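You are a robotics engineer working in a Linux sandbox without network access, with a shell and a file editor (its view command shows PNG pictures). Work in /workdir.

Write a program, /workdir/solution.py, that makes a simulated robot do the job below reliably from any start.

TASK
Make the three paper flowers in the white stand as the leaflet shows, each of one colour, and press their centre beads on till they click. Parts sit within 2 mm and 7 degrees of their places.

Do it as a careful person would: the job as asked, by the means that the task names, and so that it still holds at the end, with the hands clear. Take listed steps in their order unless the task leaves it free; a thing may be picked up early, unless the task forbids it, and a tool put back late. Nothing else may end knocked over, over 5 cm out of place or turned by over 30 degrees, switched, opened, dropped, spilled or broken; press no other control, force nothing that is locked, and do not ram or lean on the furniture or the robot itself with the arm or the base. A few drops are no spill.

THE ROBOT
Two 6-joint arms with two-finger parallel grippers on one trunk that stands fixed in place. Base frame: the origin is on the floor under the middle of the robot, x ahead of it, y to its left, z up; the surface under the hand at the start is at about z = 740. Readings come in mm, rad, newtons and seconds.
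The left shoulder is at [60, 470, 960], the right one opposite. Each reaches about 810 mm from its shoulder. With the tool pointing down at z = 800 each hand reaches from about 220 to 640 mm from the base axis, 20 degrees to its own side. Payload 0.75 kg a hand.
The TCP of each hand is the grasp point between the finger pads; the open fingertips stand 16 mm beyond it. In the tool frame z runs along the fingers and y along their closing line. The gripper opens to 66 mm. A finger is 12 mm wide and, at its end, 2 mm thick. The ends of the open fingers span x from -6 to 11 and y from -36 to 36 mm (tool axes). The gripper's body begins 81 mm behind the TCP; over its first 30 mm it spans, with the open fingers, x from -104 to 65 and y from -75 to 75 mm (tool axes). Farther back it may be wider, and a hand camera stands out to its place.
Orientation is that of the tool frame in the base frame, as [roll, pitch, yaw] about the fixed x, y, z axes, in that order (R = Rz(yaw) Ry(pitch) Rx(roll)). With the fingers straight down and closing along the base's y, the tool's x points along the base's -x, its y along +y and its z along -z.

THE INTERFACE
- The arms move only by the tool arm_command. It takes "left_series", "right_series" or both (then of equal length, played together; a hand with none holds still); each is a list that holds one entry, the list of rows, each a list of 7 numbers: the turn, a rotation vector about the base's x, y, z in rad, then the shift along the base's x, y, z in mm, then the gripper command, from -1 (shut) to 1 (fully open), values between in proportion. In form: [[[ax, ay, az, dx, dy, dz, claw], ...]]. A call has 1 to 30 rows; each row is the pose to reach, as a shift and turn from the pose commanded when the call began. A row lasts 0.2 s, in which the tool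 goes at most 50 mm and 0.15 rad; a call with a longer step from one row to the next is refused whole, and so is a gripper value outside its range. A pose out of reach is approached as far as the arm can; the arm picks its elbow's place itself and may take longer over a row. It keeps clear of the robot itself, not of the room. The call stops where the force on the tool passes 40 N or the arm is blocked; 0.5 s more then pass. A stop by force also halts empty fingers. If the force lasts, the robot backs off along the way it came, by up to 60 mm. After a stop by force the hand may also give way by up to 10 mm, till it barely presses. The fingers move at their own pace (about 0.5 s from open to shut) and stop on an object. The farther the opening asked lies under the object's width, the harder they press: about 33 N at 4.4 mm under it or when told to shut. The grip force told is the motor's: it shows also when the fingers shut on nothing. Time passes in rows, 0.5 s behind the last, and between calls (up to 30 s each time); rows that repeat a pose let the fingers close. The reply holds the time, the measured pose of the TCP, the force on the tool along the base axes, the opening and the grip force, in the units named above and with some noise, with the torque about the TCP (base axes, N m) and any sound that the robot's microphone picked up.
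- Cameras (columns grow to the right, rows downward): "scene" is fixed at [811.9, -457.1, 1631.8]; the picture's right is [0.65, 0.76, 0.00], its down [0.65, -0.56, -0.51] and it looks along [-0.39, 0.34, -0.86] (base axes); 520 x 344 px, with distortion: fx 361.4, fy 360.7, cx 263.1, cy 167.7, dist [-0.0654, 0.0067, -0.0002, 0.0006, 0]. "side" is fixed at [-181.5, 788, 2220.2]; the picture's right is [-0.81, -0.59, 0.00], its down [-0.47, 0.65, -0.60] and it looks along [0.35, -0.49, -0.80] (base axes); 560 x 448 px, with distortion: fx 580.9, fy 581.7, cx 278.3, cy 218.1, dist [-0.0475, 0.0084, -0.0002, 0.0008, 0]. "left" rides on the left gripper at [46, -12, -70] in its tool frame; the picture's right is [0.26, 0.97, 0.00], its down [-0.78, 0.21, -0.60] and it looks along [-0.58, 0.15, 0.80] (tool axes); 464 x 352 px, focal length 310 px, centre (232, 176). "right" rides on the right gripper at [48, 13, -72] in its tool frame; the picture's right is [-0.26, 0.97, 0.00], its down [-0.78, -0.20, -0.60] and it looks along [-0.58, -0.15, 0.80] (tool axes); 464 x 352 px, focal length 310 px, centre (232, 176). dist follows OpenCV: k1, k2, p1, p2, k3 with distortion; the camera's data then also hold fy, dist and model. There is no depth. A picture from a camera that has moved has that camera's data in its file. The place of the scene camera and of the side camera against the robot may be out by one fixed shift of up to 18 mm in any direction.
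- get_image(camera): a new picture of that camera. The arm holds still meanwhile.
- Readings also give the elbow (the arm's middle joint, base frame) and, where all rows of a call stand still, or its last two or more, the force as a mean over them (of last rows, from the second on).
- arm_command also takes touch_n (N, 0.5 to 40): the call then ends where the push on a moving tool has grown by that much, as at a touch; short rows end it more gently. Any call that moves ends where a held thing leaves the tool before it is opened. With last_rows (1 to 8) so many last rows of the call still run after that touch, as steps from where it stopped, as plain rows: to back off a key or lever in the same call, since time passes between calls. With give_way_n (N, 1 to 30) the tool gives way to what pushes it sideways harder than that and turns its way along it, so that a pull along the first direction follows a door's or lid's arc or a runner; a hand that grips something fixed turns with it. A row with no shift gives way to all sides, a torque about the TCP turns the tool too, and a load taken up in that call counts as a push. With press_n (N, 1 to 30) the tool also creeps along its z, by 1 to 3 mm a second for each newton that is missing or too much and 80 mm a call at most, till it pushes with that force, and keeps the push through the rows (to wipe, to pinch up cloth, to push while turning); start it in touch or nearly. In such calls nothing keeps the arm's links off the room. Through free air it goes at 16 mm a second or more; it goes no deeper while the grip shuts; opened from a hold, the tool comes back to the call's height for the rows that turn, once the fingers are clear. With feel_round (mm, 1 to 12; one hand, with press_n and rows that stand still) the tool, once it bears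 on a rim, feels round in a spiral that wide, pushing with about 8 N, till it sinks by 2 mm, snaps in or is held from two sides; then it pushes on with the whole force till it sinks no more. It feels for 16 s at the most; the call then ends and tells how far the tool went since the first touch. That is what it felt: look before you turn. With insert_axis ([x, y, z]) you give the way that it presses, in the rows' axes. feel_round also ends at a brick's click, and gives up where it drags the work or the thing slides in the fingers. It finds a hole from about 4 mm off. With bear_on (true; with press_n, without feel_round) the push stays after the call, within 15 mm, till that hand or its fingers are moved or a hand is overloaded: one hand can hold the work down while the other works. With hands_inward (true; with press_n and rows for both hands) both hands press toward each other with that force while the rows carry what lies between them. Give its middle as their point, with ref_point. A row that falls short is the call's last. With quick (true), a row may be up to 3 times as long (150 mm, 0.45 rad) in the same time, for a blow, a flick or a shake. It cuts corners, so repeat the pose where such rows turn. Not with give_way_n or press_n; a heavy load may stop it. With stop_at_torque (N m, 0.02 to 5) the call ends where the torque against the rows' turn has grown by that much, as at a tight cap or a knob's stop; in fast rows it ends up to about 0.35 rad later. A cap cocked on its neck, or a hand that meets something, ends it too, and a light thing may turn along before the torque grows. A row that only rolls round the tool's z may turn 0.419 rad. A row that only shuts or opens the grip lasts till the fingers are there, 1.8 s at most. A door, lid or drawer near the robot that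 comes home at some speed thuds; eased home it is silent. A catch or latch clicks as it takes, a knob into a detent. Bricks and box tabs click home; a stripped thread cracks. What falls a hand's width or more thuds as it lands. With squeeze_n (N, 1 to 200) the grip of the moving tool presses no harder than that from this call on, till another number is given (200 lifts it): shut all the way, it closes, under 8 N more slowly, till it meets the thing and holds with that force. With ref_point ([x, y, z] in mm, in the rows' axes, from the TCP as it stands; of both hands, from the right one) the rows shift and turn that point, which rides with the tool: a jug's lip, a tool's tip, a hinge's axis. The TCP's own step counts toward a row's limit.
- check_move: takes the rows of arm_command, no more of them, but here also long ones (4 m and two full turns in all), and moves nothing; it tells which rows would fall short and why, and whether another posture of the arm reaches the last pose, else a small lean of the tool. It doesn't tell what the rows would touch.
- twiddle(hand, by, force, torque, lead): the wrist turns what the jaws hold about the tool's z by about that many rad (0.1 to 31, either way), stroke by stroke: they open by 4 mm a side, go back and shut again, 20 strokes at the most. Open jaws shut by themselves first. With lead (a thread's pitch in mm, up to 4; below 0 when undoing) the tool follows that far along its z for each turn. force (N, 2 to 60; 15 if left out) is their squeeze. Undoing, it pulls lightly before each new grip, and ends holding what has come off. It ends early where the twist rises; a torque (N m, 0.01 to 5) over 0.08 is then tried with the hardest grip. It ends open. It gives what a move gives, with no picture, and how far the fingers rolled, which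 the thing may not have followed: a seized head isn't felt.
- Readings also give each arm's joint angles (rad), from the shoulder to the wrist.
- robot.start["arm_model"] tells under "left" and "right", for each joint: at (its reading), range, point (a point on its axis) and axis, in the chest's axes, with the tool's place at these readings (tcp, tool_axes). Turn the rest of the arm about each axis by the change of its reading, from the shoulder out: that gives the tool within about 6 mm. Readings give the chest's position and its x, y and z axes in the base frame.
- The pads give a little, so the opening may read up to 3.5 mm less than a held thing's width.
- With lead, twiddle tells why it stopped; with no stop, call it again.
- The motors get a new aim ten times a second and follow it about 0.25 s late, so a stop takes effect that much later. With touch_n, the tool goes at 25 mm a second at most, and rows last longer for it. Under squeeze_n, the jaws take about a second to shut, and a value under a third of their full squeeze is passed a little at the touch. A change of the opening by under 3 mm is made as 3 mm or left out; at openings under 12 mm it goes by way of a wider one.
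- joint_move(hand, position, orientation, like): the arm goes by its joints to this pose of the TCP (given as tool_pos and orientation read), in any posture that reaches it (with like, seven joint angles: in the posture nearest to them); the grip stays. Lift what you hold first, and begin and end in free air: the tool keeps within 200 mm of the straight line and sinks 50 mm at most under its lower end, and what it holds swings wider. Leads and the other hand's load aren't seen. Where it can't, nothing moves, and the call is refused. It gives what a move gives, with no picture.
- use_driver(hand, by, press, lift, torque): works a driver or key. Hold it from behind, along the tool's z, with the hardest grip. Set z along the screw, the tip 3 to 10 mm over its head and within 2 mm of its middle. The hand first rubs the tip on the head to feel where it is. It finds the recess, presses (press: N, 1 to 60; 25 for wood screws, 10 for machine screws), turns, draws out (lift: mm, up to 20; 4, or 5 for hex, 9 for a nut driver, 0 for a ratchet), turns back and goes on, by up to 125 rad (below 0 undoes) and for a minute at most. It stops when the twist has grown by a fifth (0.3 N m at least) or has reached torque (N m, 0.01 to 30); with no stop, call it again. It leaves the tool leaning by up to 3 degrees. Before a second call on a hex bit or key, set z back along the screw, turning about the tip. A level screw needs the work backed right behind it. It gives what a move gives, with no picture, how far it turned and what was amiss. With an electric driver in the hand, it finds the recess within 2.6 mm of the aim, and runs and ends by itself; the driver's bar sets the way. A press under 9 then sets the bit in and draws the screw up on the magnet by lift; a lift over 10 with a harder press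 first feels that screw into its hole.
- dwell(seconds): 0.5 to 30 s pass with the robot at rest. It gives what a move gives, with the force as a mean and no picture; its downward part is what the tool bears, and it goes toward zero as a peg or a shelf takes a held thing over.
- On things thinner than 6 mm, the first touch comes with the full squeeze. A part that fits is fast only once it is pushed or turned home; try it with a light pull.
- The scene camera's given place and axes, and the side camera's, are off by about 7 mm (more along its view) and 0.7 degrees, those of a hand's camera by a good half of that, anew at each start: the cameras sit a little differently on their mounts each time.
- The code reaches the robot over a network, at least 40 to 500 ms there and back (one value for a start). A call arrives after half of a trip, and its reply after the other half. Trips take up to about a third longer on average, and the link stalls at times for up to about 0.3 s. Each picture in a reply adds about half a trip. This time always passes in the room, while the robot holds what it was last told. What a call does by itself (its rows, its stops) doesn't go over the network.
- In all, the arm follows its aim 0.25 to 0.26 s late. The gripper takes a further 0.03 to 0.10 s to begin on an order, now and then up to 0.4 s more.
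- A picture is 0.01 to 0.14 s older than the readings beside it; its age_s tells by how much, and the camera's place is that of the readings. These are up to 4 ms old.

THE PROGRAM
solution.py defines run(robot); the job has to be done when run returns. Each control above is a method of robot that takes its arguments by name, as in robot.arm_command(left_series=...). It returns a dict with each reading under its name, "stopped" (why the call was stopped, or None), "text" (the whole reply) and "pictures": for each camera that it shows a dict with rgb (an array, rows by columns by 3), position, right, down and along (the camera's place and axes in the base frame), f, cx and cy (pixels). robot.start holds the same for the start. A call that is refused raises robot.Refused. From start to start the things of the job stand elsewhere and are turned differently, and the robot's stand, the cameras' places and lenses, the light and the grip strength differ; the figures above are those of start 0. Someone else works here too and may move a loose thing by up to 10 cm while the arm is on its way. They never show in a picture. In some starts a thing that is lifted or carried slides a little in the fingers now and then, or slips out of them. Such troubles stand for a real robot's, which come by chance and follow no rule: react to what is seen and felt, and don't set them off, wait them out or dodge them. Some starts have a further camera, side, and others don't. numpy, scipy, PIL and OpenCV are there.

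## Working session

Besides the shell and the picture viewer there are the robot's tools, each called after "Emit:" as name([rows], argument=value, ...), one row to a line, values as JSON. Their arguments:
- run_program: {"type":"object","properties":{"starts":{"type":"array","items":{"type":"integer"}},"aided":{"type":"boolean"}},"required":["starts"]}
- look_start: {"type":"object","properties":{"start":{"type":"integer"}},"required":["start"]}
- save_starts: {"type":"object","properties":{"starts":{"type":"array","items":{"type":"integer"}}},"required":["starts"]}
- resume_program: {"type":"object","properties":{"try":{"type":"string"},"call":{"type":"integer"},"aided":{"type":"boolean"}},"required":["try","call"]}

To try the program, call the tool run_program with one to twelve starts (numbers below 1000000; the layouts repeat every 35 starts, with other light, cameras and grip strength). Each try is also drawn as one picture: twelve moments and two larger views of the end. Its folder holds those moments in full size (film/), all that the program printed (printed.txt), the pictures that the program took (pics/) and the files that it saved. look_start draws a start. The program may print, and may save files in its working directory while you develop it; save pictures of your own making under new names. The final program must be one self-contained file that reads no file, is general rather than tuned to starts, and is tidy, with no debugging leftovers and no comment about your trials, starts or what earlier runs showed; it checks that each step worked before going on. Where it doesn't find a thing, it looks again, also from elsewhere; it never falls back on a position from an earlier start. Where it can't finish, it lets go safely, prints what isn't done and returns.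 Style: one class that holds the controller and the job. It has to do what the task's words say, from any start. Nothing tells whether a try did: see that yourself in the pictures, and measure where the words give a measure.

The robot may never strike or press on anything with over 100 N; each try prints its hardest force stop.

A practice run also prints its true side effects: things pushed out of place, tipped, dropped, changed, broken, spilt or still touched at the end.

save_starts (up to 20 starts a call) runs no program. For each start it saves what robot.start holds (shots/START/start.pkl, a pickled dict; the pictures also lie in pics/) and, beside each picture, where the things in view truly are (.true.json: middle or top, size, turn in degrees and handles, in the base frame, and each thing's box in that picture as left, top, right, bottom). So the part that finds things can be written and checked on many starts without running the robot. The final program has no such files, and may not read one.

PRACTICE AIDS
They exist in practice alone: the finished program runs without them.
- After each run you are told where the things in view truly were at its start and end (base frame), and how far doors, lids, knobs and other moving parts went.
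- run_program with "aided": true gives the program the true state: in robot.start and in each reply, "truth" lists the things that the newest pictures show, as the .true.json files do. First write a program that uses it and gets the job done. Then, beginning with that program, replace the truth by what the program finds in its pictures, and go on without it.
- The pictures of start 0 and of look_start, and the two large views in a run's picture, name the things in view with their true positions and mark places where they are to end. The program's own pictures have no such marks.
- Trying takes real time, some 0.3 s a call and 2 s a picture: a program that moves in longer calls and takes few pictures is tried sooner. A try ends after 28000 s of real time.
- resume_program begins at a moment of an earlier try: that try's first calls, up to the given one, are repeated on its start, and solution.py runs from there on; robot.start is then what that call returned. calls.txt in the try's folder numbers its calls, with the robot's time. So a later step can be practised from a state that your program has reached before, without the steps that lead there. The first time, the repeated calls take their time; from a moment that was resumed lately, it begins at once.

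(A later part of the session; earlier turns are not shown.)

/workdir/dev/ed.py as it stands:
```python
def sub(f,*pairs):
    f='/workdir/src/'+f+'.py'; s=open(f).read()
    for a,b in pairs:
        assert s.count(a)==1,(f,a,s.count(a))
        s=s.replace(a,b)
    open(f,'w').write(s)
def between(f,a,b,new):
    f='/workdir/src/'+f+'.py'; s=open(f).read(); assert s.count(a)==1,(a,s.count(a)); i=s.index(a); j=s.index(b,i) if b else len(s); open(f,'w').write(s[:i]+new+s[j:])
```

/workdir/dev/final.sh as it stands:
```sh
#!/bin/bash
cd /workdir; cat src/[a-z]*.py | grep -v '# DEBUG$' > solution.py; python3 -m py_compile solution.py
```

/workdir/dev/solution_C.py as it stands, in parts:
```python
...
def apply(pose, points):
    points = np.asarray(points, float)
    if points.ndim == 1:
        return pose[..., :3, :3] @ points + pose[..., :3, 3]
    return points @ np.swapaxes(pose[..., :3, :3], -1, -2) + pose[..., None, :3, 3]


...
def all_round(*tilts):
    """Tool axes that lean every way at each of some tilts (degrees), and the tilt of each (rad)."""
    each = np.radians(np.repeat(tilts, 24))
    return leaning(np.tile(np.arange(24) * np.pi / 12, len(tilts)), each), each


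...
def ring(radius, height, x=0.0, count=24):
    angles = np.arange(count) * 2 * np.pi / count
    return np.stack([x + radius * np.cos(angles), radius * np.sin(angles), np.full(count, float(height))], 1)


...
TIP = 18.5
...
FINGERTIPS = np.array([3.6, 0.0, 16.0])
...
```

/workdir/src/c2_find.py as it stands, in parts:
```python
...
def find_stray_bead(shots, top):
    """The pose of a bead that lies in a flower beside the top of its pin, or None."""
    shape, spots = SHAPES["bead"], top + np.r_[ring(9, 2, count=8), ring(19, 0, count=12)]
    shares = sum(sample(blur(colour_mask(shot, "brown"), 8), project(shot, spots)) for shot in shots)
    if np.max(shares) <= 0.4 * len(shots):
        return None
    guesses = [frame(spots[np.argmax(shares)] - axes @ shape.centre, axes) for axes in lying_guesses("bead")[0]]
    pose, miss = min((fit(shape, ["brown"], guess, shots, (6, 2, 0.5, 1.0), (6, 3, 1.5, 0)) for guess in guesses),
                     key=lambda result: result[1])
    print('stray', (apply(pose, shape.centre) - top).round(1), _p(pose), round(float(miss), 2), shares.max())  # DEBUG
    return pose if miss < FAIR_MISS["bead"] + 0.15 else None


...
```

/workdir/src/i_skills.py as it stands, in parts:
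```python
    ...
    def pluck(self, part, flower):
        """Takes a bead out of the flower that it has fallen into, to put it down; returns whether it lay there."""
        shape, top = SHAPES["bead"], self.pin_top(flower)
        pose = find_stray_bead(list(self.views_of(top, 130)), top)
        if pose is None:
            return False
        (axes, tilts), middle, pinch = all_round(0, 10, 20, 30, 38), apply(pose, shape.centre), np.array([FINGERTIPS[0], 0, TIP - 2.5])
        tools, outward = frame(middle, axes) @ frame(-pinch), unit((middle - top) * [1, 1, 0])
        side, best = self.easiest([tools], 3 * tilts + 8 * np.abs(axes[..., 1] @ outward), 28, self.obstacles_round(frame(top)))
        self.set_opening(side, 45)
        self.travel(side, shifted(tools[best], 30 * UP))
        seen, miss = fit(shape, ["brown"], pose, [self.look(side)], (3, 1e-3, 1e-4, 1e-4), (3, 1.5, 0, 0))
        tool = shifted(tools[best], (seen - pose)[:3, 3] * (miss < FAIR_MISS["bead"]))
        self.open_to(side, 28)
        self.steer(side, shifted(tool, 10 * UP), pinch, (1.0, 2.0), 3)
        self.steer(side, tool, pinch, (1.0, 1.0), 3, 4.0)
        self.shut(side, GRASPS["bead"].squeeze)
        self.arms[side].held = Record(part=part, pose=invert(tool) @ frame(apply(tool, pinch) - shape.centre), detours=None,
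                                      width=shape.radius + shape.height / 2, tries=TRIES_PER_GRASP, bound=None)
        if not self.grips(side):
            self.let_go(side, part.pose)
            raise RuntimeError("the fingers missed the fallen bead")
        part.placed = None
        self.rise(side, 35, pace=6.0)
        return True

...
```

View /tmp/m.png

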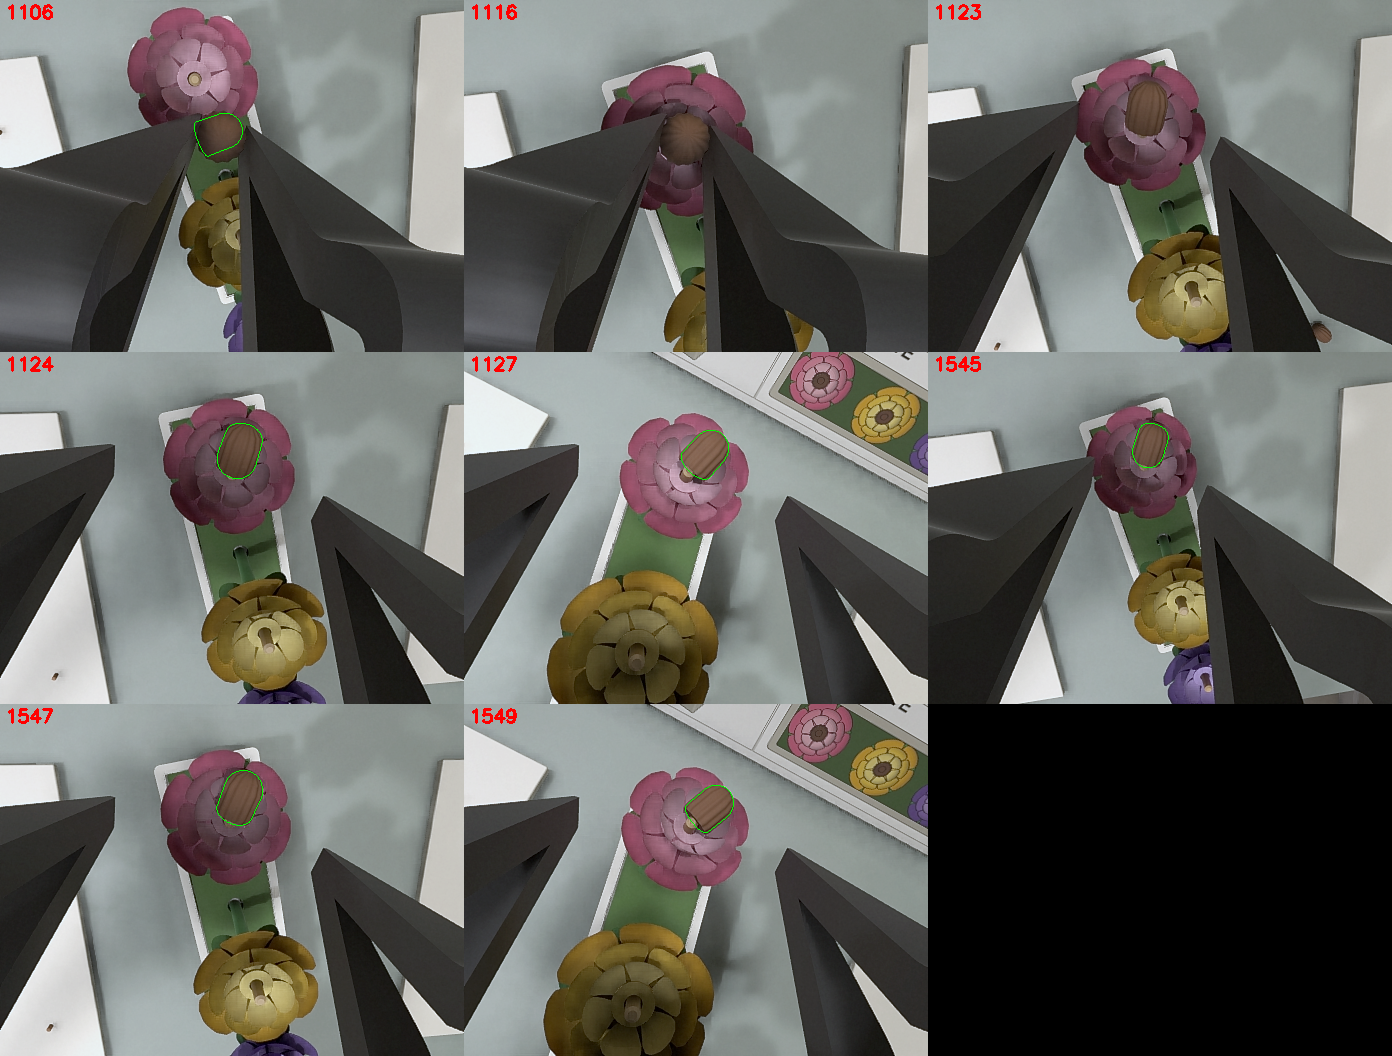

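```bash
cd /workdir; cat > /tmp/e.py <<'EOF'
exec(open('/workdir/dev/ed.py').read())
sub('c2_find',("ring(9, 2, count=8), ring(19, 0, count=12)","ring(9, 4, count=8), ring(19, 3, count=12)"))
sub('i_skills',('''        (axes, tilts), middle, pinch = all_round(0, 10, 20, 30, 38), apply(pose, shape.centre), np.array([FINGERTIPS[0], 0, TIP - 2.5])
''','''        (axes, tilts), pinch = all_round(0, 10, 20, 30, 38), np.array([FINGERTIPS[0], 0, TIP - 3.5])
        middle = apply(pose, shape.centre)
'''))
EOF
python3 /tmp/e.py; dev/final.sh; python3 -c "
import ast,builtins
t=ast.parse(open('solution.py').read())
defined=set(dir(builtins))
for n in ast.walk(t):
    if isinstance(n,(ast.FunctionDef,ast.ClassDef)): defined.add(n.name)
    if isinstance(n,ast.arg): defined.add(n.arg)
    if isinstance(n,ast.Name) and isinstance(n.ctx,ast.Store): defined.add(n.id)
    if isinstance(n,ast.alias): defined.add((n.asname or n.name).split('.')[0])
    if isinstance(n,ast.ExceptHandler) and n.name: defined.add(n.name)
print({n.id for n in ast.walk(t) if isinstance(n,ast.Name)}-defined)
import solution
"; grep -c "DEBUG" solution.py; diff dev/solution_C.py solution.py | grep -c '^[<>]'
```

```text
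set()
0
90
```

Emit:
run_program(starts=[216,217,218,219,220,221,222,223,224,225])

```text
start 216: the program ran to its end; ended at 1785 s after 932 calls; force stops 0; side effects: none; picture: runs/039_start216/film.png
truly, at the start (base frame, mm): white flower stand middle [433.0, 23.0, 763.0], turned -88.0 degrees; moss card middle [332.0, -250.0, 757.0], turned -90.0 degrees; flower stem middle [535.0, -335.0, 811.0], turned -90.0 degrees; leaf collar middle [551.0, -80.0, 744.0], turned -90.0 degrees; large petal cup middle [423.0, 368.0, 754.0], turned 162.0 degrees; middle petal cup middle [327.0, 409.0, 754.0], turned 171.0 degrees; small petal cup middle [572.0, 133.0, 746.0], turned 156.0 degrees; flower stem middle [465.0, -335.0, 811.0], turned -90.0 degrees; leaf collar middle [465.0, -250.0, 752.0], turned -90.0 degrees; large petal cup middle [642.0, 325.0, 746.0], turned 107.0 degrees; middle petal cup middle [300.0, 220.0, 754.0], turned 161.0 degrees; small petal cup middle [348.0, 310.0, 754.0], turned -46.0 degrees; flower stem middle [395.0, -335.0, 811.0], turned -90.0 degrees; leaf collar middle [333.0, -56.0, 744.0], turned 62.0 degrees; large petal cup middle [320.0, 110.0, 746.0], turned 19.0 degrees; middle petal cup middle [524.0, 306.0, 754.0], turned -52.0 degrees
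truly, at the end (base frame, mm): white flower stand middle [433.0, 23.0, 763.0], turned -88.0 degrees; moss card middle [434.0, 22.0, 785.0], turned 92.0 degrees; flower stem middle [433.0, 22.0, 829.0], turned -13.0 degrees; leaf collar middle [436.0, -48.0, 852.0], turned -62.0 degrees; large petal cup middle [431.0, 92.0, 861.0], turned 93.0 degrees; middle petal cup middle [431.0, 92.0, 864.0], turned 63.0 degrees; small petal cup middle [431.0, 92.0, 867.0], turned 93.0 degrees; flower stem middle [435.0, -47.0, 811.0], turned -32.0 degrees; leaf collar middle [432.0, 22.0, 870.0], turned 3.0 degrees; large petal cup middle [433.0, 22.0, 879.0], turned 90.0 degrees; middle petal cup middle [433.0, 22.0, 882.0], turned -118.0 degrees; small petal cup middle [432.0, 22.0, 885.0], turned -149.0 degrees; flower stem middle [431.0, 92.0, 811.0], turned 2.0 degrees; leaf collar middle [432.0, 93.0, 852.0], turned 62.0 degrees; large petal cup middle [435.0, -48.0, 861.0], turned -29.0 degrees; middle petal cup middle [435.0, -48.0, 864.0], turned 177.0 degrees
Trouble at 767 s: the left arm stopped (stopped in row 7 (left hand): the held thing left the tool; the commanded pose is now the measured one).
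A middle cup has left the hand.
Trouble at 824 s: the left arm stopped (stopped in row 6 (left hand): the held thing left the tool; the commanded pose is now the measured one).
A middle cup has left the hand.
Trouble at 891 s: the right arm stopped (stopped in row 4 (right hand): the held thing left the tool; the commanded pose is now the measured one).
A middle cup has left the hand.
Trouble at 1619 s: the large cup lay askew.
The three flowers are made.

start 217: the program ran to its end; ended at 1919 s after 1043 calls; force stops 0; side effects: none; picture: runs/039_start217/film.png
truly, at the start (base frame, mm): white flower stand middle [415.0, -24.0, 763.0], turned -158.0 degrees; moss card middle [382.0, -300.0, 757.0], turned -90.0 degrees; flower stem middle [585.0, -385.0, 811.0], turned -90.0 degrees; leaf collar middle [749.0, -329.0, 744.0], turned -81.0 degrees; large petal cup middle [499.0, 250.0, 754.0], turned -87.0 degrees; middle petal cup middle [381.0, 349.0, 754.0], turned -139.0 degrees; small petal cup middle [613.0, 192.0, 754.0], turned 103.0 degrees; flower stem middle [515.0, -385.0, 811.0], turned -90.0 degrees; leaf collar middle [515.0, -300.0, 752.0], turned -90.0 degrees; large petal cup middle [582.0, 337.0, 754.0], turned -76.0 degrees; middle petal cup middle [498.0, 132.0, 754.0], turned -66.0 degrees; small petal cup middle [411.0, 245.0, 754.0], turned -42.0 degrees; flower stem middle [445.0, -385.0, 811.0], turned -90.0 degrees; leaf collar middle [462.0, -207.0, 752.0], turned 67.0 degrees; large petal cup middle [354.0, 134.0, 749.0], turned 89.0 degrees; middle petal cup middle [587.0, 255.0, 754.0], turned -48.0 degrees
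truly, at the end (base frame, mm): white flower stand middle [415.0, -24.0, 763.0], turned -158.0 degrees; moss card middle [414.0, -23.0, 785.0], turned 22.0 degrees; flower stem middle [415.0, -24.0, 829.0], turned 85.0 degrees; leaf collar middle [414.0, -24.0, 870.0], turned -9.0 degrees; large petal cup middle [480.0, 1.0, 861.0], turned -38.0 degrees; middle petal cup middle [480.0, 2.0, 864.0], turned 52.0 degrees; small petal cup middle [480.0, 1.0, 867.0], turned 83.0 degrees; flower stem middle [350.0, -50.0, 811.0], turned -53.0 degrees; leaf collar middle [479.0, 1.0, 852.0], turned -8.0 degrees; large petal cup middle [414.0, -24.0, 879.0], turned -38.0 degrees; middle petal cup middle [414.0, -24.0, 882.0], turned -69.0 degrees; small petal cup middle [414.0, -24.0, 885.0], turned 81.0 degrees; flower stem middle [480.0, 2.0, 811.0], turned -23.0 degrees; leaf collar middle [350.0, -50.0, 852.0], turned 55.0 degrees; large petal cup middle [350.0, -50.0, 861.0], turned 143.0 degrees; middle petal cup middle [350.0, -50.0, 864.0], turned -68.0 degrees
Trouble at 678 s: the collar missed the pin.
Trouble at 1130 s: the small cup sits badly in the fingers.
Trouble at 1178 s: the small cup sits badly in the fingers.
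Trouble at 1199 s: the left arm stopped (stopped in row 9 (left hand): the held thing left the tool; the commanded pose is now the measured one).
A small cup has left the hand.
Trouble at 1585 s: the bead missed the pin.
Trouble at 1875 s: the right arm stopped (stopped in row 6 (right hand): the held thing left the tool; the commanded pose is now the measured one).
Trouble at 1905 s: the large cup lay askew.
The three flowers are made.

start 218: the program ran to its end; ended at 1665 s after 943 calls; force stops 0; side effects: none; picture: runs/039_start218/film.png
truly, at the start (base frame, mm): white flower stand middle [497.0, -19.0, 763.0], turned 70.0 degrees; moss card middle [382.0, -300.0, 757.0], turned -90.0 degrees; flower stem middle [585.0, -385.0, 811.0], turned -90.0 degrees; leaf collar middle [637.0, -299.0, 749.0], turned -20.0 degrees; large petal cup middle [387.0, 171.0, 755.0], turned -103.0 degrees; middle petal cup middle [380.0, 358.0, 754.0], turned -90.0 degrees; small petal cup middle [635.0, 164.0, 751.0], turned -92.0 degrees; flower stem middle [515.0, -385.0, 811.0], turned -90.0 degrees; leaf collar middle [516.0, -257.0, 752.0], turned -105.0 degrees; large petal cup middle [738.0, 305.0, 746.0], turned 156.0 degrees; middle petal cup middle [505.0, 141.0, 754.0], turned -39.0 degrees; small petal cup middle [402.0, 250.0, 754.0], turned -45.0 degrees; flower stem middle [445.0, -385.0, 811.0], turned -90.0 degrees; leaf collar middle [374.0, -135.0, 744.0], turned 25.0 degrees; large petal cup middle [340.0, 66.0, 746.0], turned -151.0 degrees; middle petal cup middle [578.0, 250.0, 754.0], turned -51.0 degrees
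truly, at the end (base frame, mm): white flower stand middle [495.0, -21.0, 763.0], turned 70.0 degrees; moss card middle [494.0, -19.0, 785.0], turned 70.0 degrees; flower stem middle [495.0, -21.0, 829.0], turned -20.0 degrees; leaf collar middle [495.0, -21.0, 870.0], turned 100.0 degrees; large petal cup middle [518.0, 46.0, 861.0], turned 11.0 degrees; middle petal cup middle [518.0, 46.0, 864.0], turned 101.0 degrees; small petal cup middle [518.0, 45.0, 867.0], turned -169.0 degrees; flower stem middle [471.0, -86.0, 811.0], turned -34.0 degrees; leaf collar middle [471.0, -86.0, 852.0], turned -140.0 degrees; large petal cup middle [495.0, -21.0, 879.0], turned 131.0 degrees; middle petal cup middle [495.0, -21.0, 882.0], turned -21.0 degrees; small petal cup middle [495.0, -21.0, 885.0], turned 10.0 degrees; flower stem middle [518.0, 45.0, 811.0], turned 26.0 degrees; leaf collar middle [518.0, 46.0, 852.0], turned -18.0 degrees; large petal cup middle [470.0, -87.0, 861.0], turned -170.0 degrees; middle petal cup middle [472.0, -86.0, 864.0], turned -19.0 degrees
Trouble at 1045 s: the small cup missed the pin.
Trouble at 1516 s: the right arm stopped (stopped in row 8 (right hand): the held thing left the tool; the commanded pose is now the measured one).
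The three flowers are made.

start 219: the program ran to its end; ended at 1791 s after 947 calls; force stops 0; side effects: none; picture: runs/039_start219/film.png
truly, at the start (base frame, mm): white flower stand middle [428.0, -23.0, 763.0], turned 175.0 degrees; moss card middle [382.0, -300.0, 757.0], turned -90.0 degrees; flower stem middle [585.0, -385.0, 811.0], turned -90.0 degrees; leaf collar middle [754.0, -302.0, 744.0], turned -107.0 degrees; large petal cup middle [370.0, 154.0, 754.0], turned -143.0 degrees; middle petal cup middle [340.0, 354.0, 749.0], turned -147.0 degrees; small petal cup middle [684.0, 266.0, 746.0], turned -21.0 degrees; flower stem middle [515.0, -385.0, 811.0], turned -90.0 degrees; leaf collar middle [515.0, -300.0, 752.0], turned -90.0 degrees; large petal cup middle [578.0, 332.0, 754.0], turned -79.0 degrees; middle petal cup middle [355.0, 72.0, 746.0], turned 171.0 degrees; small petal cup middle [402.0, 250.0, 754.0], turned -45.0 degrees; flower stem middle [445.0, -385.0, 811.0], turned -90.0 degrees; leaf collar middle [455.0, -141.0, 744.0], turned 137.0 degrees; large petal cup middle [619.0, 67.0, 746.0], turned 107.0 degrees; middle petal cup middle [578.0, 250.0, 754.0], turned -51.0 degrees
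truly, at the end (base frame, mm): white flower stand middle [428.0, -23.0, 763.0], turned 175.0 degrees; moss card middle [428.0, -24.0, 785.0], turned -5.0 degrees; flower stem middle [428.0, -23.0, 829.0], turned 86.0 degrees; leaf collar middle [428.0, -23.0, 870.0], turned 24.0 degrees; large petal cup middle [359.0, -17.0, 861.0], turned -65.0 degrees; middle petal cup middle [358.0, -18.0, 864.0], turned 25.0 degrees; small petal cup middle [359.0, -17.0, 867.0], turned -64.0 degrees; flower stem middle [498.0, -29.0, 811.0], turned 83.0 degrees; leaf collar middle [358.0, -17.0, 852.0], turned 145.0 degrees; large petal cup middle [428.0, -23.0, 879.0], turned 174.0 degrees; middle petal cup middle [428.0, -22.0, 882.0], turned 83.0 degrees; small petal cup middle [428.0, -23.0, 885.0], turned 113.0 degrees; flower stem middle [358.0, -17.0, 811.0], turned 115.0 degrees; leaf collar middle [498.0, -28.0, 852.0], turned 24.0 degrees; large petal cup middle [498.0, -29.0, 861.0], turned 114.0 degrees; middle petal cup middle [499.0, -29.0, 864.0], turned -156.0 degrees
Trouble at 976 s: the middle cup isn't on the pin.
The yellow flower leans by 6.3 mm.
The three flowers are made.

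start 220: the program ran to its end; ended at 1756 s after 939 calls; force stops 0; side effects: none; picture: runs/039_start220/film.png
truly, at the start (base frame, mm): white flower stand middle [481.0, 64.0, 763.0], turned 66.0 degrees; moss card middle [332.0, -200.0, 757.0], turned -90.0 degrees; flower stem middle [535.0, -285.0, 811.0], turned -90.0 degrees; leaf collar middle [578.0, -213.0, 752.0], turned 120.0 degrees; large petal cup middle [440.0, 350.0, 754.0], turned -90.0 degrees; middle petal cup middle [316.0, 424.0, 754.0], turned 124.0 degrees; small petal cup middle [530.0, 228.0, 754.0], turned 173.0 degrees; flower stem middle [465.0, -285.0, 811.0], turned -90.0 degrees; leaf collar middle [488.0, -193.0, 752.0], turned -94.0 degrees; large petal cup middle [592.0, 439.0, 749.0], turned 178.0 degrees; middle petal cup middle [304.0, 156.0, 746.0], turned 111.0 degrees; small petal cup middle [352.0, 350.0, 754.0], turned -45.0 degrees; flower stem middle [395.0, -285.0, 811.0], turned -90.0 degrees; leaf collar middle [395.0, -200.0, 752.0], turned -90.0 degrees; large petal cup middle [419.0, 266.0, 755.0], turned 116.0 degrees; middle petal cup middle [528.0, 350.0, 754.0], turned -51.0 degrees
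truly, at the end (base frame, mm): white flower stand middle [481.0, 64.0, 763.0], turned 66.0 degrees; moss card middle [481.0, 64.0, 785.0], turned 65.0 degrees; flower stem middle [481.0, 64.0, 829.0], turned -26.0 degrees; leaf collar middle [452.0, 1.0, 852.0], turned 156.0 degrees; large petal cup middle [510.0, 129.0, 861.0], turned 6.0 degrees; middle petal cup middle [510.0, 128.0, 864.0], turned -24.0 degrees; small petal cup middle [510.0, 129.0, 867.0], turned -174.0 degrees; flower stem middle [452.0, 0.0, 811.0], turned -24.0 degrees; leaf collar middle [481.0, 64.0, 870.0], turned -85.0 degrees; large petal cup middle [481.0, 63.0, 879.0], turned 124.0 degrees; middle petal cup middle [481.0, 63.0, 882.0], turned -85.0 degrees; small petal cup middle [480.0, 64.0, 885.0], turned 124.0 degrees; flower stem middle [510.0, 128.0, 811.0], turned 21.0 degrees; leaf collar middle [510.0, 128.0, 852.0], turned 96.0 degrees; large petal cup middle [452.0, 1.0, 861.0], turned -174.0 degrees; middle petal cup middle [452.0, 1.0, 864.0], turned -23.0 degrees
Trouble at 527 s: the collar missed the pin.
Trouble at 530 s: the collar sits badly in the fingers.
Trouble at 1218 s: the bead missed the pin.
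Trouble at 1549 s: no grasp is found for a brown bead.
The three flowers are made.

start 221: the program ran to its end; ended at 1600 s after 913 calls; force stops 0; side effects: none; picture: runs/039_start221/film.png
truly, at the start (base frame, mm): white flower stand middle [412.0, 3.0, 763.0], turned -172.0 degrees; moss card middle [339.0, -253.0, 757.0], turned -89.0 degrees; flower stem middle [543.0, -335.0, 811.0], turned -89.0 degrees; leaf collar middle [581.0, -249.0, 752.0], turned -158.0 degrees; large petal cup middle [440.0, 300.0, 754.0], turned -90.0 degrees; middle petal cup middle [331.0, 412.0, 754.0], turned 55.0 degrees; small petal cup middle [563.0, 390.0, 754.0], turned -5.0 degrees; flower stem middle [473.0, -336.0, 811.0], turned -89.0 degrees; leaf collar middle [458.0, -238.0, 752.0], turned -137.0 degrees; large petal cup middle [621.0, 253.0, 746.0], turned 164.0 degrees; middle petal cup middle [413.0, 239.0, 754.0], turned 177.0 degrees; small petal cup middle [352.0, 300.0, 754.0], turned -45.0 degrees; flower stem middle [403.0, -337.0, 811.0], turned -89.0 degrees; leaf collar middle [456.0, -120.0, 749.0], turned -179.0 degrees; large petal cup middle [337.0, 215.0, 755.0], turned -77.0 degrees; middle petal cup middle [528.0, 300.0, 754.0], turned -51.0 degrees
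truly, at the end (base frame, mm): white flower stand middle [412.0, 3.0, 763.0], turned -172.0 degrees; moss card middle [412.0, 3.0, 785.0], turned 8.0 degrees; flower stem middle [412.0, 3.0, 829.0], turned 98.0 degrees; leaf collar middle [413.0, 3.0, 870.0], turned -142.0 degrees; large petal cup middle [481.0, 12.0, 861.0], turned -53.0 degrees; middle petal cup middle [482.0, 12.0, 864.0], turned -83.0 degrees; small petal cup middle [482.0, 12.0, 867.0], turned 7.0 degrees; flower stem middle [342.0, -7.0, 811.0], turned 129.0 degrees; leaf collar middle [343.0, -6.0, 852.0], turned 38.0 degrees; large petal cup middle [413.0, 2.0, 879.0], turned 128.0 degrees; middle petal cup middle [412.0, 3.0, 882.0], turned -82.0 degrees; small petal cup middle [412.0, 3.0, 885.0], turned 127.0 degrees; flower stem middle [481.0, 12.0, 811.0], turned -22.0 degrees; leaf collar middle [482.0, 12.0, 852.0], turned 97.0 degrees; large petal cup middle [342.0, -7.0, 861.0], turned 9.0 degrees; middle petal cup middle [342.0, -7.0, 864.0], turned -142.0 degrees
Trouble at 407 s: the collar isn't where it was.
Trouble at 1390 s: the bead doesn't find the pin.
The three flowers are made.

start 222: the program ran to its end; ended at 1614 s after 858 calls; force stops 0; side effects: none; picture: runs/039_start222/film.png
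truly, at the start (base frame, mm): white flower stand middle [436.0, -79.0, 763.0], turned 43.0 degrees; moss card middle [332.0, -350.0, 757.0], turned -90.0 degrees; flower stem middle [535.0, -435.0, 811.0], turned -90.0 degrees; leaf collar middle [715.0, -424.0, 744.0], turned 82.0 degrees; large petal cup middle [448.0, 204.0, 754.0], turned -89.0 degrees; middle petal cup middle [319.0, 309.0, 754.0], turned 133.0 degrees; small petal cup middle [680.0, 240.0, 746.0], turned -97.0 degrees; flower stem middle [465.0, -435.0, 811.0], turned -90.0 degrees; leaf collar middle [587.0, -158.0, 744.0], turned -20.0 degrees; large petal cup middle [535.0, 287.0, 754.0], turned -78.0 degrees; middle petal cup middle [463.0, 91.0, 754.0], turned 13.0 degrees; small petal cup middle [360.0, 203.0, 754.0], turned -44.0 degrees; flower stem middle [395.0, -435.0, 811.0], turned -90.0 degrees; leaf collar middle [395.0, -350.0, 752.0], turned -90.0 degrees; large petal cup middle [323.0, 112.0, 754.0], turned 36.0 degrees; middle petal cup middle [536.0, 205.0, 754.0], turned -50.0 degrees
truly, at the end (base frame, mm): white flower stand middle [434.0, -82.0, 763.0], turned 43.0 degrees; moss card middle [435.0, -82.0, 785.0], turned -137.0 degrees; flower stem middle [383.0, -129.0, 811.0], turned -65.0 degrees; leaf collar middle [433.0, -82.0, 870.0], turned 73.0 degrees; large petal cup middle [487.0, -34.0, 861.0], turned -16.0 degrees; middle petal cup middle [487.0, -34.0, 864.0], turned -47.0 degrees; small petal cup middle [487.0, -34.0, 867.0], turned -137.0 degrees; flower stem middle [434.0, -82.0, 829.0], turned -34.0 degrees; leaf collar middle [383.0, -128.0, 852.0], turned -48.0 degrees; large petal cup middle [434.0, -82.0, 879.0], turned -17.0 degrees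; middle petal cup middle [433.0, -82.0, 882.0], turned 14.0 degrees; small petal cup middle [434.0, -82.0, 885.0], turned 104.0 degrees; flower stem middle [486.0, -34.0, 811.0], turned -11.0 degrees; leaf collar middle [487.0, -34.0, 852.0], turned 73.0 degrees; large petal cup middle [383.0, -128.0, 861.0], turned 163.0 degrees; middle petal cup middle [384.0, -128.0, 864.0], turned -167.0 degrees
Trouble at 123 s: the stand's holes don't agree.
Trouble at 1292 s: the bead doesn't find the pin.
The three flowers are made.

start 223: the program ran to its end; ended at 1923 s after 958 calls; force stops 0; side effects: none; picture: runs/039_start223/film.png
truly, at the start (base frame, mm): white flower stand middle [480.0, -75.0, 763.0], turned -90.0 degrees; moss card middle [371.0, -353.0, 757.0], turned -90.0 degrees; flower stem middle [574.0, -437.0, 811.0], turned -90.0 degrees; leaf collar middle [571.0, -322.0, 752.0], turned 96.0 degrees; large petal cup middle [488.0, 244.0, 754.0], turned -19.0 degrees; middle petal cup middle [402.0, 282.0, 754.0], turned -73.0 degrees; small petal cup middle [669.0, 231.0, 746.0], turned 179.0 degrees; flower stem middle [504.0, -437.0, 811.0], turned -90.0 degrees; leaf collar middle [463.0, -295.0, 752.0], turned -23.0 degrees; large petal cup middle [619.0, 109.0, 754.0], turned 67.0 degrees; middle petal cup middle [584.0, 9.0, 746.0], turned 145.0 degrees; small petal cup middle [402.0, 200.0, 754.0], turned -45.0 degrees; flower stem middle [434.0, -438.0, 811.0], turned -90.0 degrees; leaf collar middle [617.0, -157.0, 744.0], turned 91.0 degrees; large petal cup middle [430.0, 84.0, 754.0], turned -169.0 degrees; middle petal cup middle [578.0, 200.0, 754.0], turned -51.0 degrees
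truly, at the end (base frame, mm): white flower stand middle [478.0, -74.0, 763.0], turned -89.0 degrees; moss card middle [477.0, -74.0, 785.0], turned 91.0 degrees; flower stem middle [478.0, -74.0, 829.0], turned -28.0 degrees; leaf collar middle [479.0, -145.0, 852.0], turned -119.0 degrees; large petal cup middle [477.0, -5.0, 861.0], turned -91.0 degrees; middle petal cup middle [477.0, -5.0, 864.0], turned 59.0 degrees; small petal cup middle [477.0, -5.0, 867.0], turned 149.0 degrees; flower stem middle [480.0, -144.0, 811.0], turned -44.0 degrees; leaf collar middle [477.0, -5.0, 852.0], turned -61.0 degrees; large petal cup middle [479.0, -75.0, 879.0], turned 30.0 degrees; middle petal cup middle [479.0, -75.0, 882.0], turned 120.0 degrees; small petal cup middle [479.0, -74.0, 885.0], turned -150.0 degrees; flower stem middle [476.0, -5.0, 811.0], turned 4.0 degrees; leaf collar middle [479.0, -74.0, 870.0], turned 120.0 degrees; large petal cup middle [479.0, -144.0, 861.0], turned -90.0 degrees; middle petal cup middle [479.0, -144.0, 864.0], turned 0.0 degrees
Trouble at 223 s: the fingers don't get round the middle cup.
Trouble at 906 s: the fingers don't get round the large cup.
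The yellow flower leans by 3.3 mm.
The three flowers are made.

start 224: the program ran to its end; ended at 1713 s after 861 calls; force stops 0; side effects: none; picture: runs/039_start224/film.png
truly, at the start (base frame, mm): white flower stand middle [466.0, 80.0, 763.0], turned -24.0 degrees; moss card middle [332.0, -200.0, 757.0], turned -90.0 degrees; flower stem middle [535.0, -285.0, 811.0], turned -90.0 degrees; leaf collar middle [698.0, -227.0, 744.0], turned 96.0 degrees; large petal cup middle [441.0, 371.0, 755.0], turned -95.0 degrees; middle petal cup middle [308.0, 427.0, 754.0], turned -17.0 degrees; small petal cup middle [525.0, 243.0, 754.0], turned 27.0 degrees; flower stem middle [465.0, -285.0, 811.0], turned -90.0 degrees; leaf collar middle [459.0, -40.0, 744.0], turned 170.0 degrees; large petal cup middle [528.0, 432.0, 754.0], turned -79.0 degrees; middle petal cup middle [391.0, 276.0, 754.0], turned 38.0 degrees; small petal cup middle [352.0, 350.0, 754.0], turned -45.0 degrees; flower stem middle [395.0, -285.0, 811.0], turned -90.0 degrees; leaf collar middle [483.0, -166.0, 752.0], turned -31.0 degrees; large petal cup middle [311.0, 254.0, 754.0], turned 153.0 degrees; middle petal cup middle [528.0, 350.0, 754.0], turned -51.0 degrees
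truly, at the end (base frame, mm): white flower stand middle [465.0, 78.0, 763.0], turned -25.0 degrees; moss card middle [465.0, 77.0, 785.0], turned -25.0 degrees; flower stem middle [465.0, 78.0, 829.0], turned 66.0 degrees; leaf collar middle [465.0, 78.0, 870.0], turned -174.0 degrees; large petal cup middle [402.0, 108.0, 861.0], turned 37.0 degrees; middle petal cup middle [402.0, 107.0, 864.0], turned -174.0 degrees; small petal cup middle [402.0, 107.0, 867.0], turned -144.0 degrees; flower stem middle [528.0, 48.0, 811.0], turned 12.0 degrees; leaf collar middle [528.0, 48.0, 852.0], turned 131.0 degrees; large petal cup middle [466.0, 78.0, 879.0], turned -84.0 degrees; middle petal cup middle [465.0, 78.0, 882.0], turned 126.0 degrees; small petal cup middle [465.0, 78.0, 885.0], turned 156.0 degrees; flower stem middle [402.0, 108.0, 811.0], turned 5.0 degrees; leaf collar middle [403.0, 107.0, 852.0], turned -114.0 degrees; large petal cup middle [528.0, 48.0, 861.0], turned -81.0 degrees; middle petal cup middle [528.0, 48.0, 864.0], turned -171.0 degrees
Trouble at 642 s: the collar missed the pin.
Trouble at 681 s: the collar isn't on the pin.
Trouble at 1462 s: the bead doesn't find the pin.
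The three flowers are made.

start 225: the program ran to its end; ended at 1730 s after 1019 calls; force stops 0; side effects: none; picture: runs/039_start225/film.png
truly, at the start (base frame, mm): white flower stand middle [492.0, -54.0, 763.0], turned -157.0 degrees; moss card middle [382.0, -300.0, 757.0], turned -90.0 degrees; flower stem middle [585.0, -385.0, 811.0], turned -90.0 degrees; leaf collar middle [676.0, -337.0, 744.0], turned 23.0 degrees; large petal cup middle [495.0, 251.0, 754.0], turned -88.0 degrees; middle petal cup middle [422.0, 357.0, 754.0], turned -39.0 degrees; small petal cup middle [648.0, 189.0, 748.0], turned -91.0 degrees; flower stem middle [515.0, -385.0, 811.0], turned -90.0 degrees; leaf collar middle [515.0, -300.0, 752.0], turned -90.0 degrees; large petal cup middle [580.0, 335.0, 754.0], turned -77.0 degrees; middle petal cup middle [536.0, 185.0, 754.0], turned -73.0 degrees; small petal cup middle [407.0, 249.0, 754.0], turned -43.0 degrees; flower stem middle [445.0, -385.0, 811.0], turned -90.0 degrees; leaf collar middle [445.0, -300.0, 752.0], turned -90.0 degrees; large petal cup middle [341.0, 113.0, 748.0], turned 169.0 degrees; middle petal cup middle [582.0, 253.0, 754.0], turned -49.0 degrees
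truly, at the end (base frame, mm): white flower stand middle [491.0, -53.0, 763.0], turned -157.0 degrees; moss card middle [490.0, -53.0, 785.0], turned 23.0 degrees; flower stem middle [492.0, -53.0, 829.0], turned -70.0 degrees; leaf collar middle [492.0, -54.0, 870.0], turned 53.0 degrees; large petal cup middle [556.0, -26.0, 861.0], turned 143.0 degrees; middle petal cup middle [556.0, -25.0, 864.0], turned -6.0 degrees; small petal cup middle [556.0, -25.0, 867.0], turned -155.0 degrees; flower stem middle [427.0, -81.0, 811.0], turned -37.0 degrees; leaf collar middle [427.0, -82.0, 852.0], turned -127.0 degrees; large petal cup middle [491.0, -53.0, 879.0], turned 144.0 degrees; middle petal cup middle [492.0, -54.0, 882.0], turned -7.0 degrees; small petal cup middle [492.0, -54.0, 885.0], turned 24.0 degrees; flower stem middle [556.0, -26.0, 811.0], turned -9.0 degrees; leaf collar middle [556.0, -26.0, 852.0], turned 113.0 degrees; large petal cup middle [427.0, -82.0, 861.0], turned -97.0 degrees; middle petal cup middle [427.0, -82.0, 864.0], turned -7.0 degrees
Trouble at 352 s: the fingers don't get round the collar.
Trouble at 563 s: the large cup sits badly in the fingers.
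Trouble at 1167 s: the fingers don't get round the bead.
Trouble at 1284 s: the fingers missed the bead.
Trouble at 1309 s: the fingers missed the bead.
Trouble at 1329 s: the right arm stopped (stopped in row 3 (right hand): the held thing left the tool; the commanded pose is now the measured one).
A bead has left the hand.
The three flowers are made.
```

```bash
cd /workdir; cat > /tmp/j.py <<'EOF'
import numpy as np
# stand, card, then kind x y z turn (s stem, c collar, l large, m middle, t small)
D={
216:"433 23 -88;434 22 92;s 433 22 829 0;c 436 -48 852 -62;l 431 92 861 93;m 431 92 864 63;t 431 92 867 93;s 435 -47 811 0;c 432 22 870 3;l 433 22 879 90;m 433 22 882 -118;t 432 22 885 -149;s 431 92 811 0;c 432 93 852 62;l 435 -48 861 -29;m 435 -48 864 177",
217:"415 -24 -158;414 -23 22;s 415 -24 829 0;c 414 -24 870 -9;l 480 1 861 -38;m 480 2 864 52;t 480 1 867 83;s 350 -50 811 0;c 479 1 852 -8;l 414 -24 879 -38;m 414 -24 882 -69;t 414 -24 885 81;s 480 2 811 0;c 350 -50 852 55;l 350 -50 861 143;m 350 -50 864 -68",
218:"495 -21 70;494 -19 70;s 495 -21 829 0;c 495 -21 870 100;l 518 46 861 11;m 518 46 864 101;t 518 45 867 -169;s 471 -86 811 0;c 471 -86 852 -140;l 495 -21 879 131;m 495 -21 882 -21;t 495 -21 885 10;s 518 45 811 0;c 518 46 852 -18;l 470 -87 861 -170;m 472 -86 864 -19",
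219:"428 -23 175;428 -24 -5;s 428 -23 829 0;c 428 -23 870 24;l 359 -17 861 -65;m 358 -18 864 25;t 359 -17 867 -64;s 498 -29 811 0;c 358 -17 852 145;l 428 -23 879 174;m 428 -22 882 83;t 428 -23 885 113;s 358 -17 811 0;c 498 -28 852 24;l 498 -29 861 114;m 499 -29 864 -156",
220:"481 64 66;481 64 65;s 481 64 829 0;c 452 1 852 156;l 510 129 861 6;m 510 128 864 -24;t 510 129 867 -174;s 452 0 811 0;c 481 64 870 -85;l 481 63 879 124;m 481 63 882 -85;t 480 64 885 124;s 510 128 811 0;c 510 128 852 96;l 452 1 861 -174;m 452 1 864 -23",
221:"412 3 -172;412 3 8;s 412 3 829 0;c 413 3 870 -142;l 481 12 861 -53;m 482 12 864 -83;t 482 12 867 7;s 342 -7 811 0;c 343 -6 852 38;l 413 2 879 128;m 412 3 882 -82;t 412 3 885 127;s 481 12 811 0;c 482 12 852 97;l 342 -7 861 9;m 342 -7 864 -142",
222:"434 -82 43;435 -82 -137;s 383 -129 811 0;c 433 -82 870 73;l 487 -34 861 -16;m 487 -34 864 -47;t 487 -34 867 -137;s 434 -82 829 0;c 383 -128 852 -48;l 434 -82 879 -17;m 433 -82 882 14;t 434 -82 885 104;s 486 -34 811 0;c 487 -34 852 73;l 383 -128 861 163;m 384 -128 864 -167",
223:"478 -74 -89;477 -74 91;s 478 -74 829 0;c 479 -145 852 -119;l 477 -5 861 -91;m 477 -5 864 59;t 477 -5 867 149;s 480 -144 811 0;c 477 -5 852 -61;l 479 -75 879 30;m 479 -75 882 120;t 479 -74 885 -150;s 476 -5 811 0;c 479 -74 870 120;l 479 -144 861 -90;m 479 -144 864 0",
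224:"465 78 -25;465 77 -25;s 465 78 829 0;c 465 78 870 -174;l 402 108 861 37;m 402 107 864 -174;t 402 107 867 -144;s 528 48 811 0;c 528 48 852 131;l 466 78 879 -84;m 465 78 882 126;t 465 78 885 156;s 402 108 811 0;c 403 107 852 -114;l 528 48 861 -81;m 528 48 864 -171",
225:"491 -53 -157;490 -53 23;s 492 -53 829 0;c 492 -54 870 53;l 556 -26 861 143;m 556 -25 864 -6;t 556 -25 867 -155;s 427 -81 811 0;c 427 -82 852 -127;l 491 -53 879 144;m 492 -54 882 -7;t 492 -54 885 24;s 556 -26 811 0;c 556 -26 852 113;l 427 -82 861 -97;m 427 -82 864 -7"}
for st,t in D.items():
    P=[p.split() for p in t.split(';')]; x,y,a=map(float,P[0]); s=np.array([x,y]); u=np.array([np.cos(np.radians(a)),np.sin(np.radians(a))]); w=sp=0
    for k,px,py,pz,r in P[2:]:
        p=np.array([float(px),float(py)]); n=round((p-s)@u/70); w=max(w,np.linalg.norm(p-s-70*n*u))
        assert float(pz)==dict(s=811,c=852,l=861,m=864,t=867)[k]+18*(n==0)
        if k!='s': sp=max(sp,abs((float(r)-a-30*(k in 'cm')+30)%60-30))
    print(st,'card %.1f'%np.linalg.norm(np.array(list(map(float,P[1][:2])))-s),'worst part %.1f mm'%w,'worst turn %.0f deg'%sp)
EOF
python3 /tmp/j.py; python3 - <<'EOF'
import cv2,glob,numpy as np,re
rows=[]
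for st in range(216,226):
    pics=sorted(glob.glob(f'/workdir/runs/039_start{st}/pics/*.png'),key=lambda f:int(re.findall(r'/(\d+)_',f)[-1]))[-3:]
    ims=[cv2.resize(cv2.imread(p),None,fx=.58,fy=.58,interpolation=cv2.INTER_AREA) for p in pics]; cv2.putText(ims[0],str(st),(4,18),0,.6,(0,0,255),2); rows.append(np.hstack(ims))
cv2.imwrite('/tmp/m.png',np.vstack([np.hstack(rows[i:i+2]) for i in range(0,10,2)]))
EOF
cmp solution.py runs/039_start225/solution.py && echo same file; grep -n -i "debug\|open(\|pickle\|start [0-9]\|trial" solution.py | head; grep -c "^class " solution.py
```

```text
216 card 1.4 worst part 1.4 mm worst turn 5 deg
217 card 1.4 worst part 1.5 mm worst turn 3 deg
218 card 2.2 worst part 1.5 mm worst turn 2 deg
219 card 1.0 worst part 1.3 mm worst turn 2 deg
220 card 0.0 worst part 1.2 mm worst turn 2 deg
221 card 0.0 worst part 1.4 mm worst turn 1 deg
222 card 1.0 worst part 2.1 mm worst turn 1 deg
223 card 1.0 worst part 1.4 mm worst turn 2 deg
224 card 1.0 worst part 1.6 mm worst turn 6 deg
225 card 1.0 worst part 1.7 mm worst turn 2 deg
same file
1
```

View /tmp/m.png

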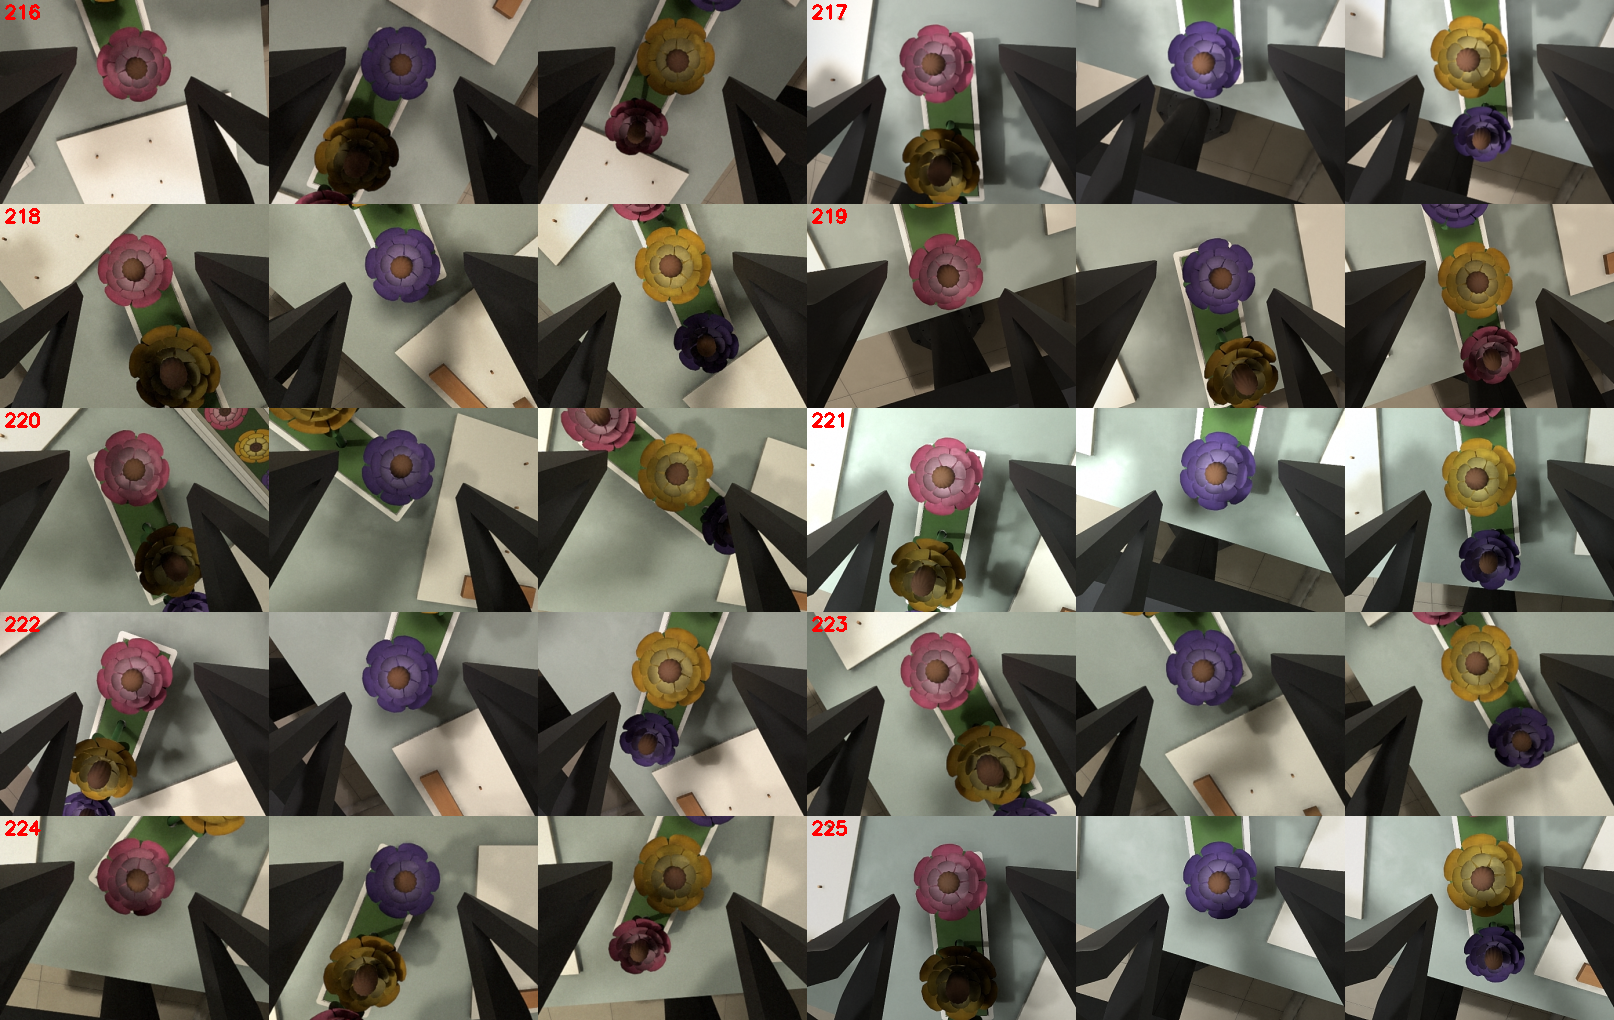

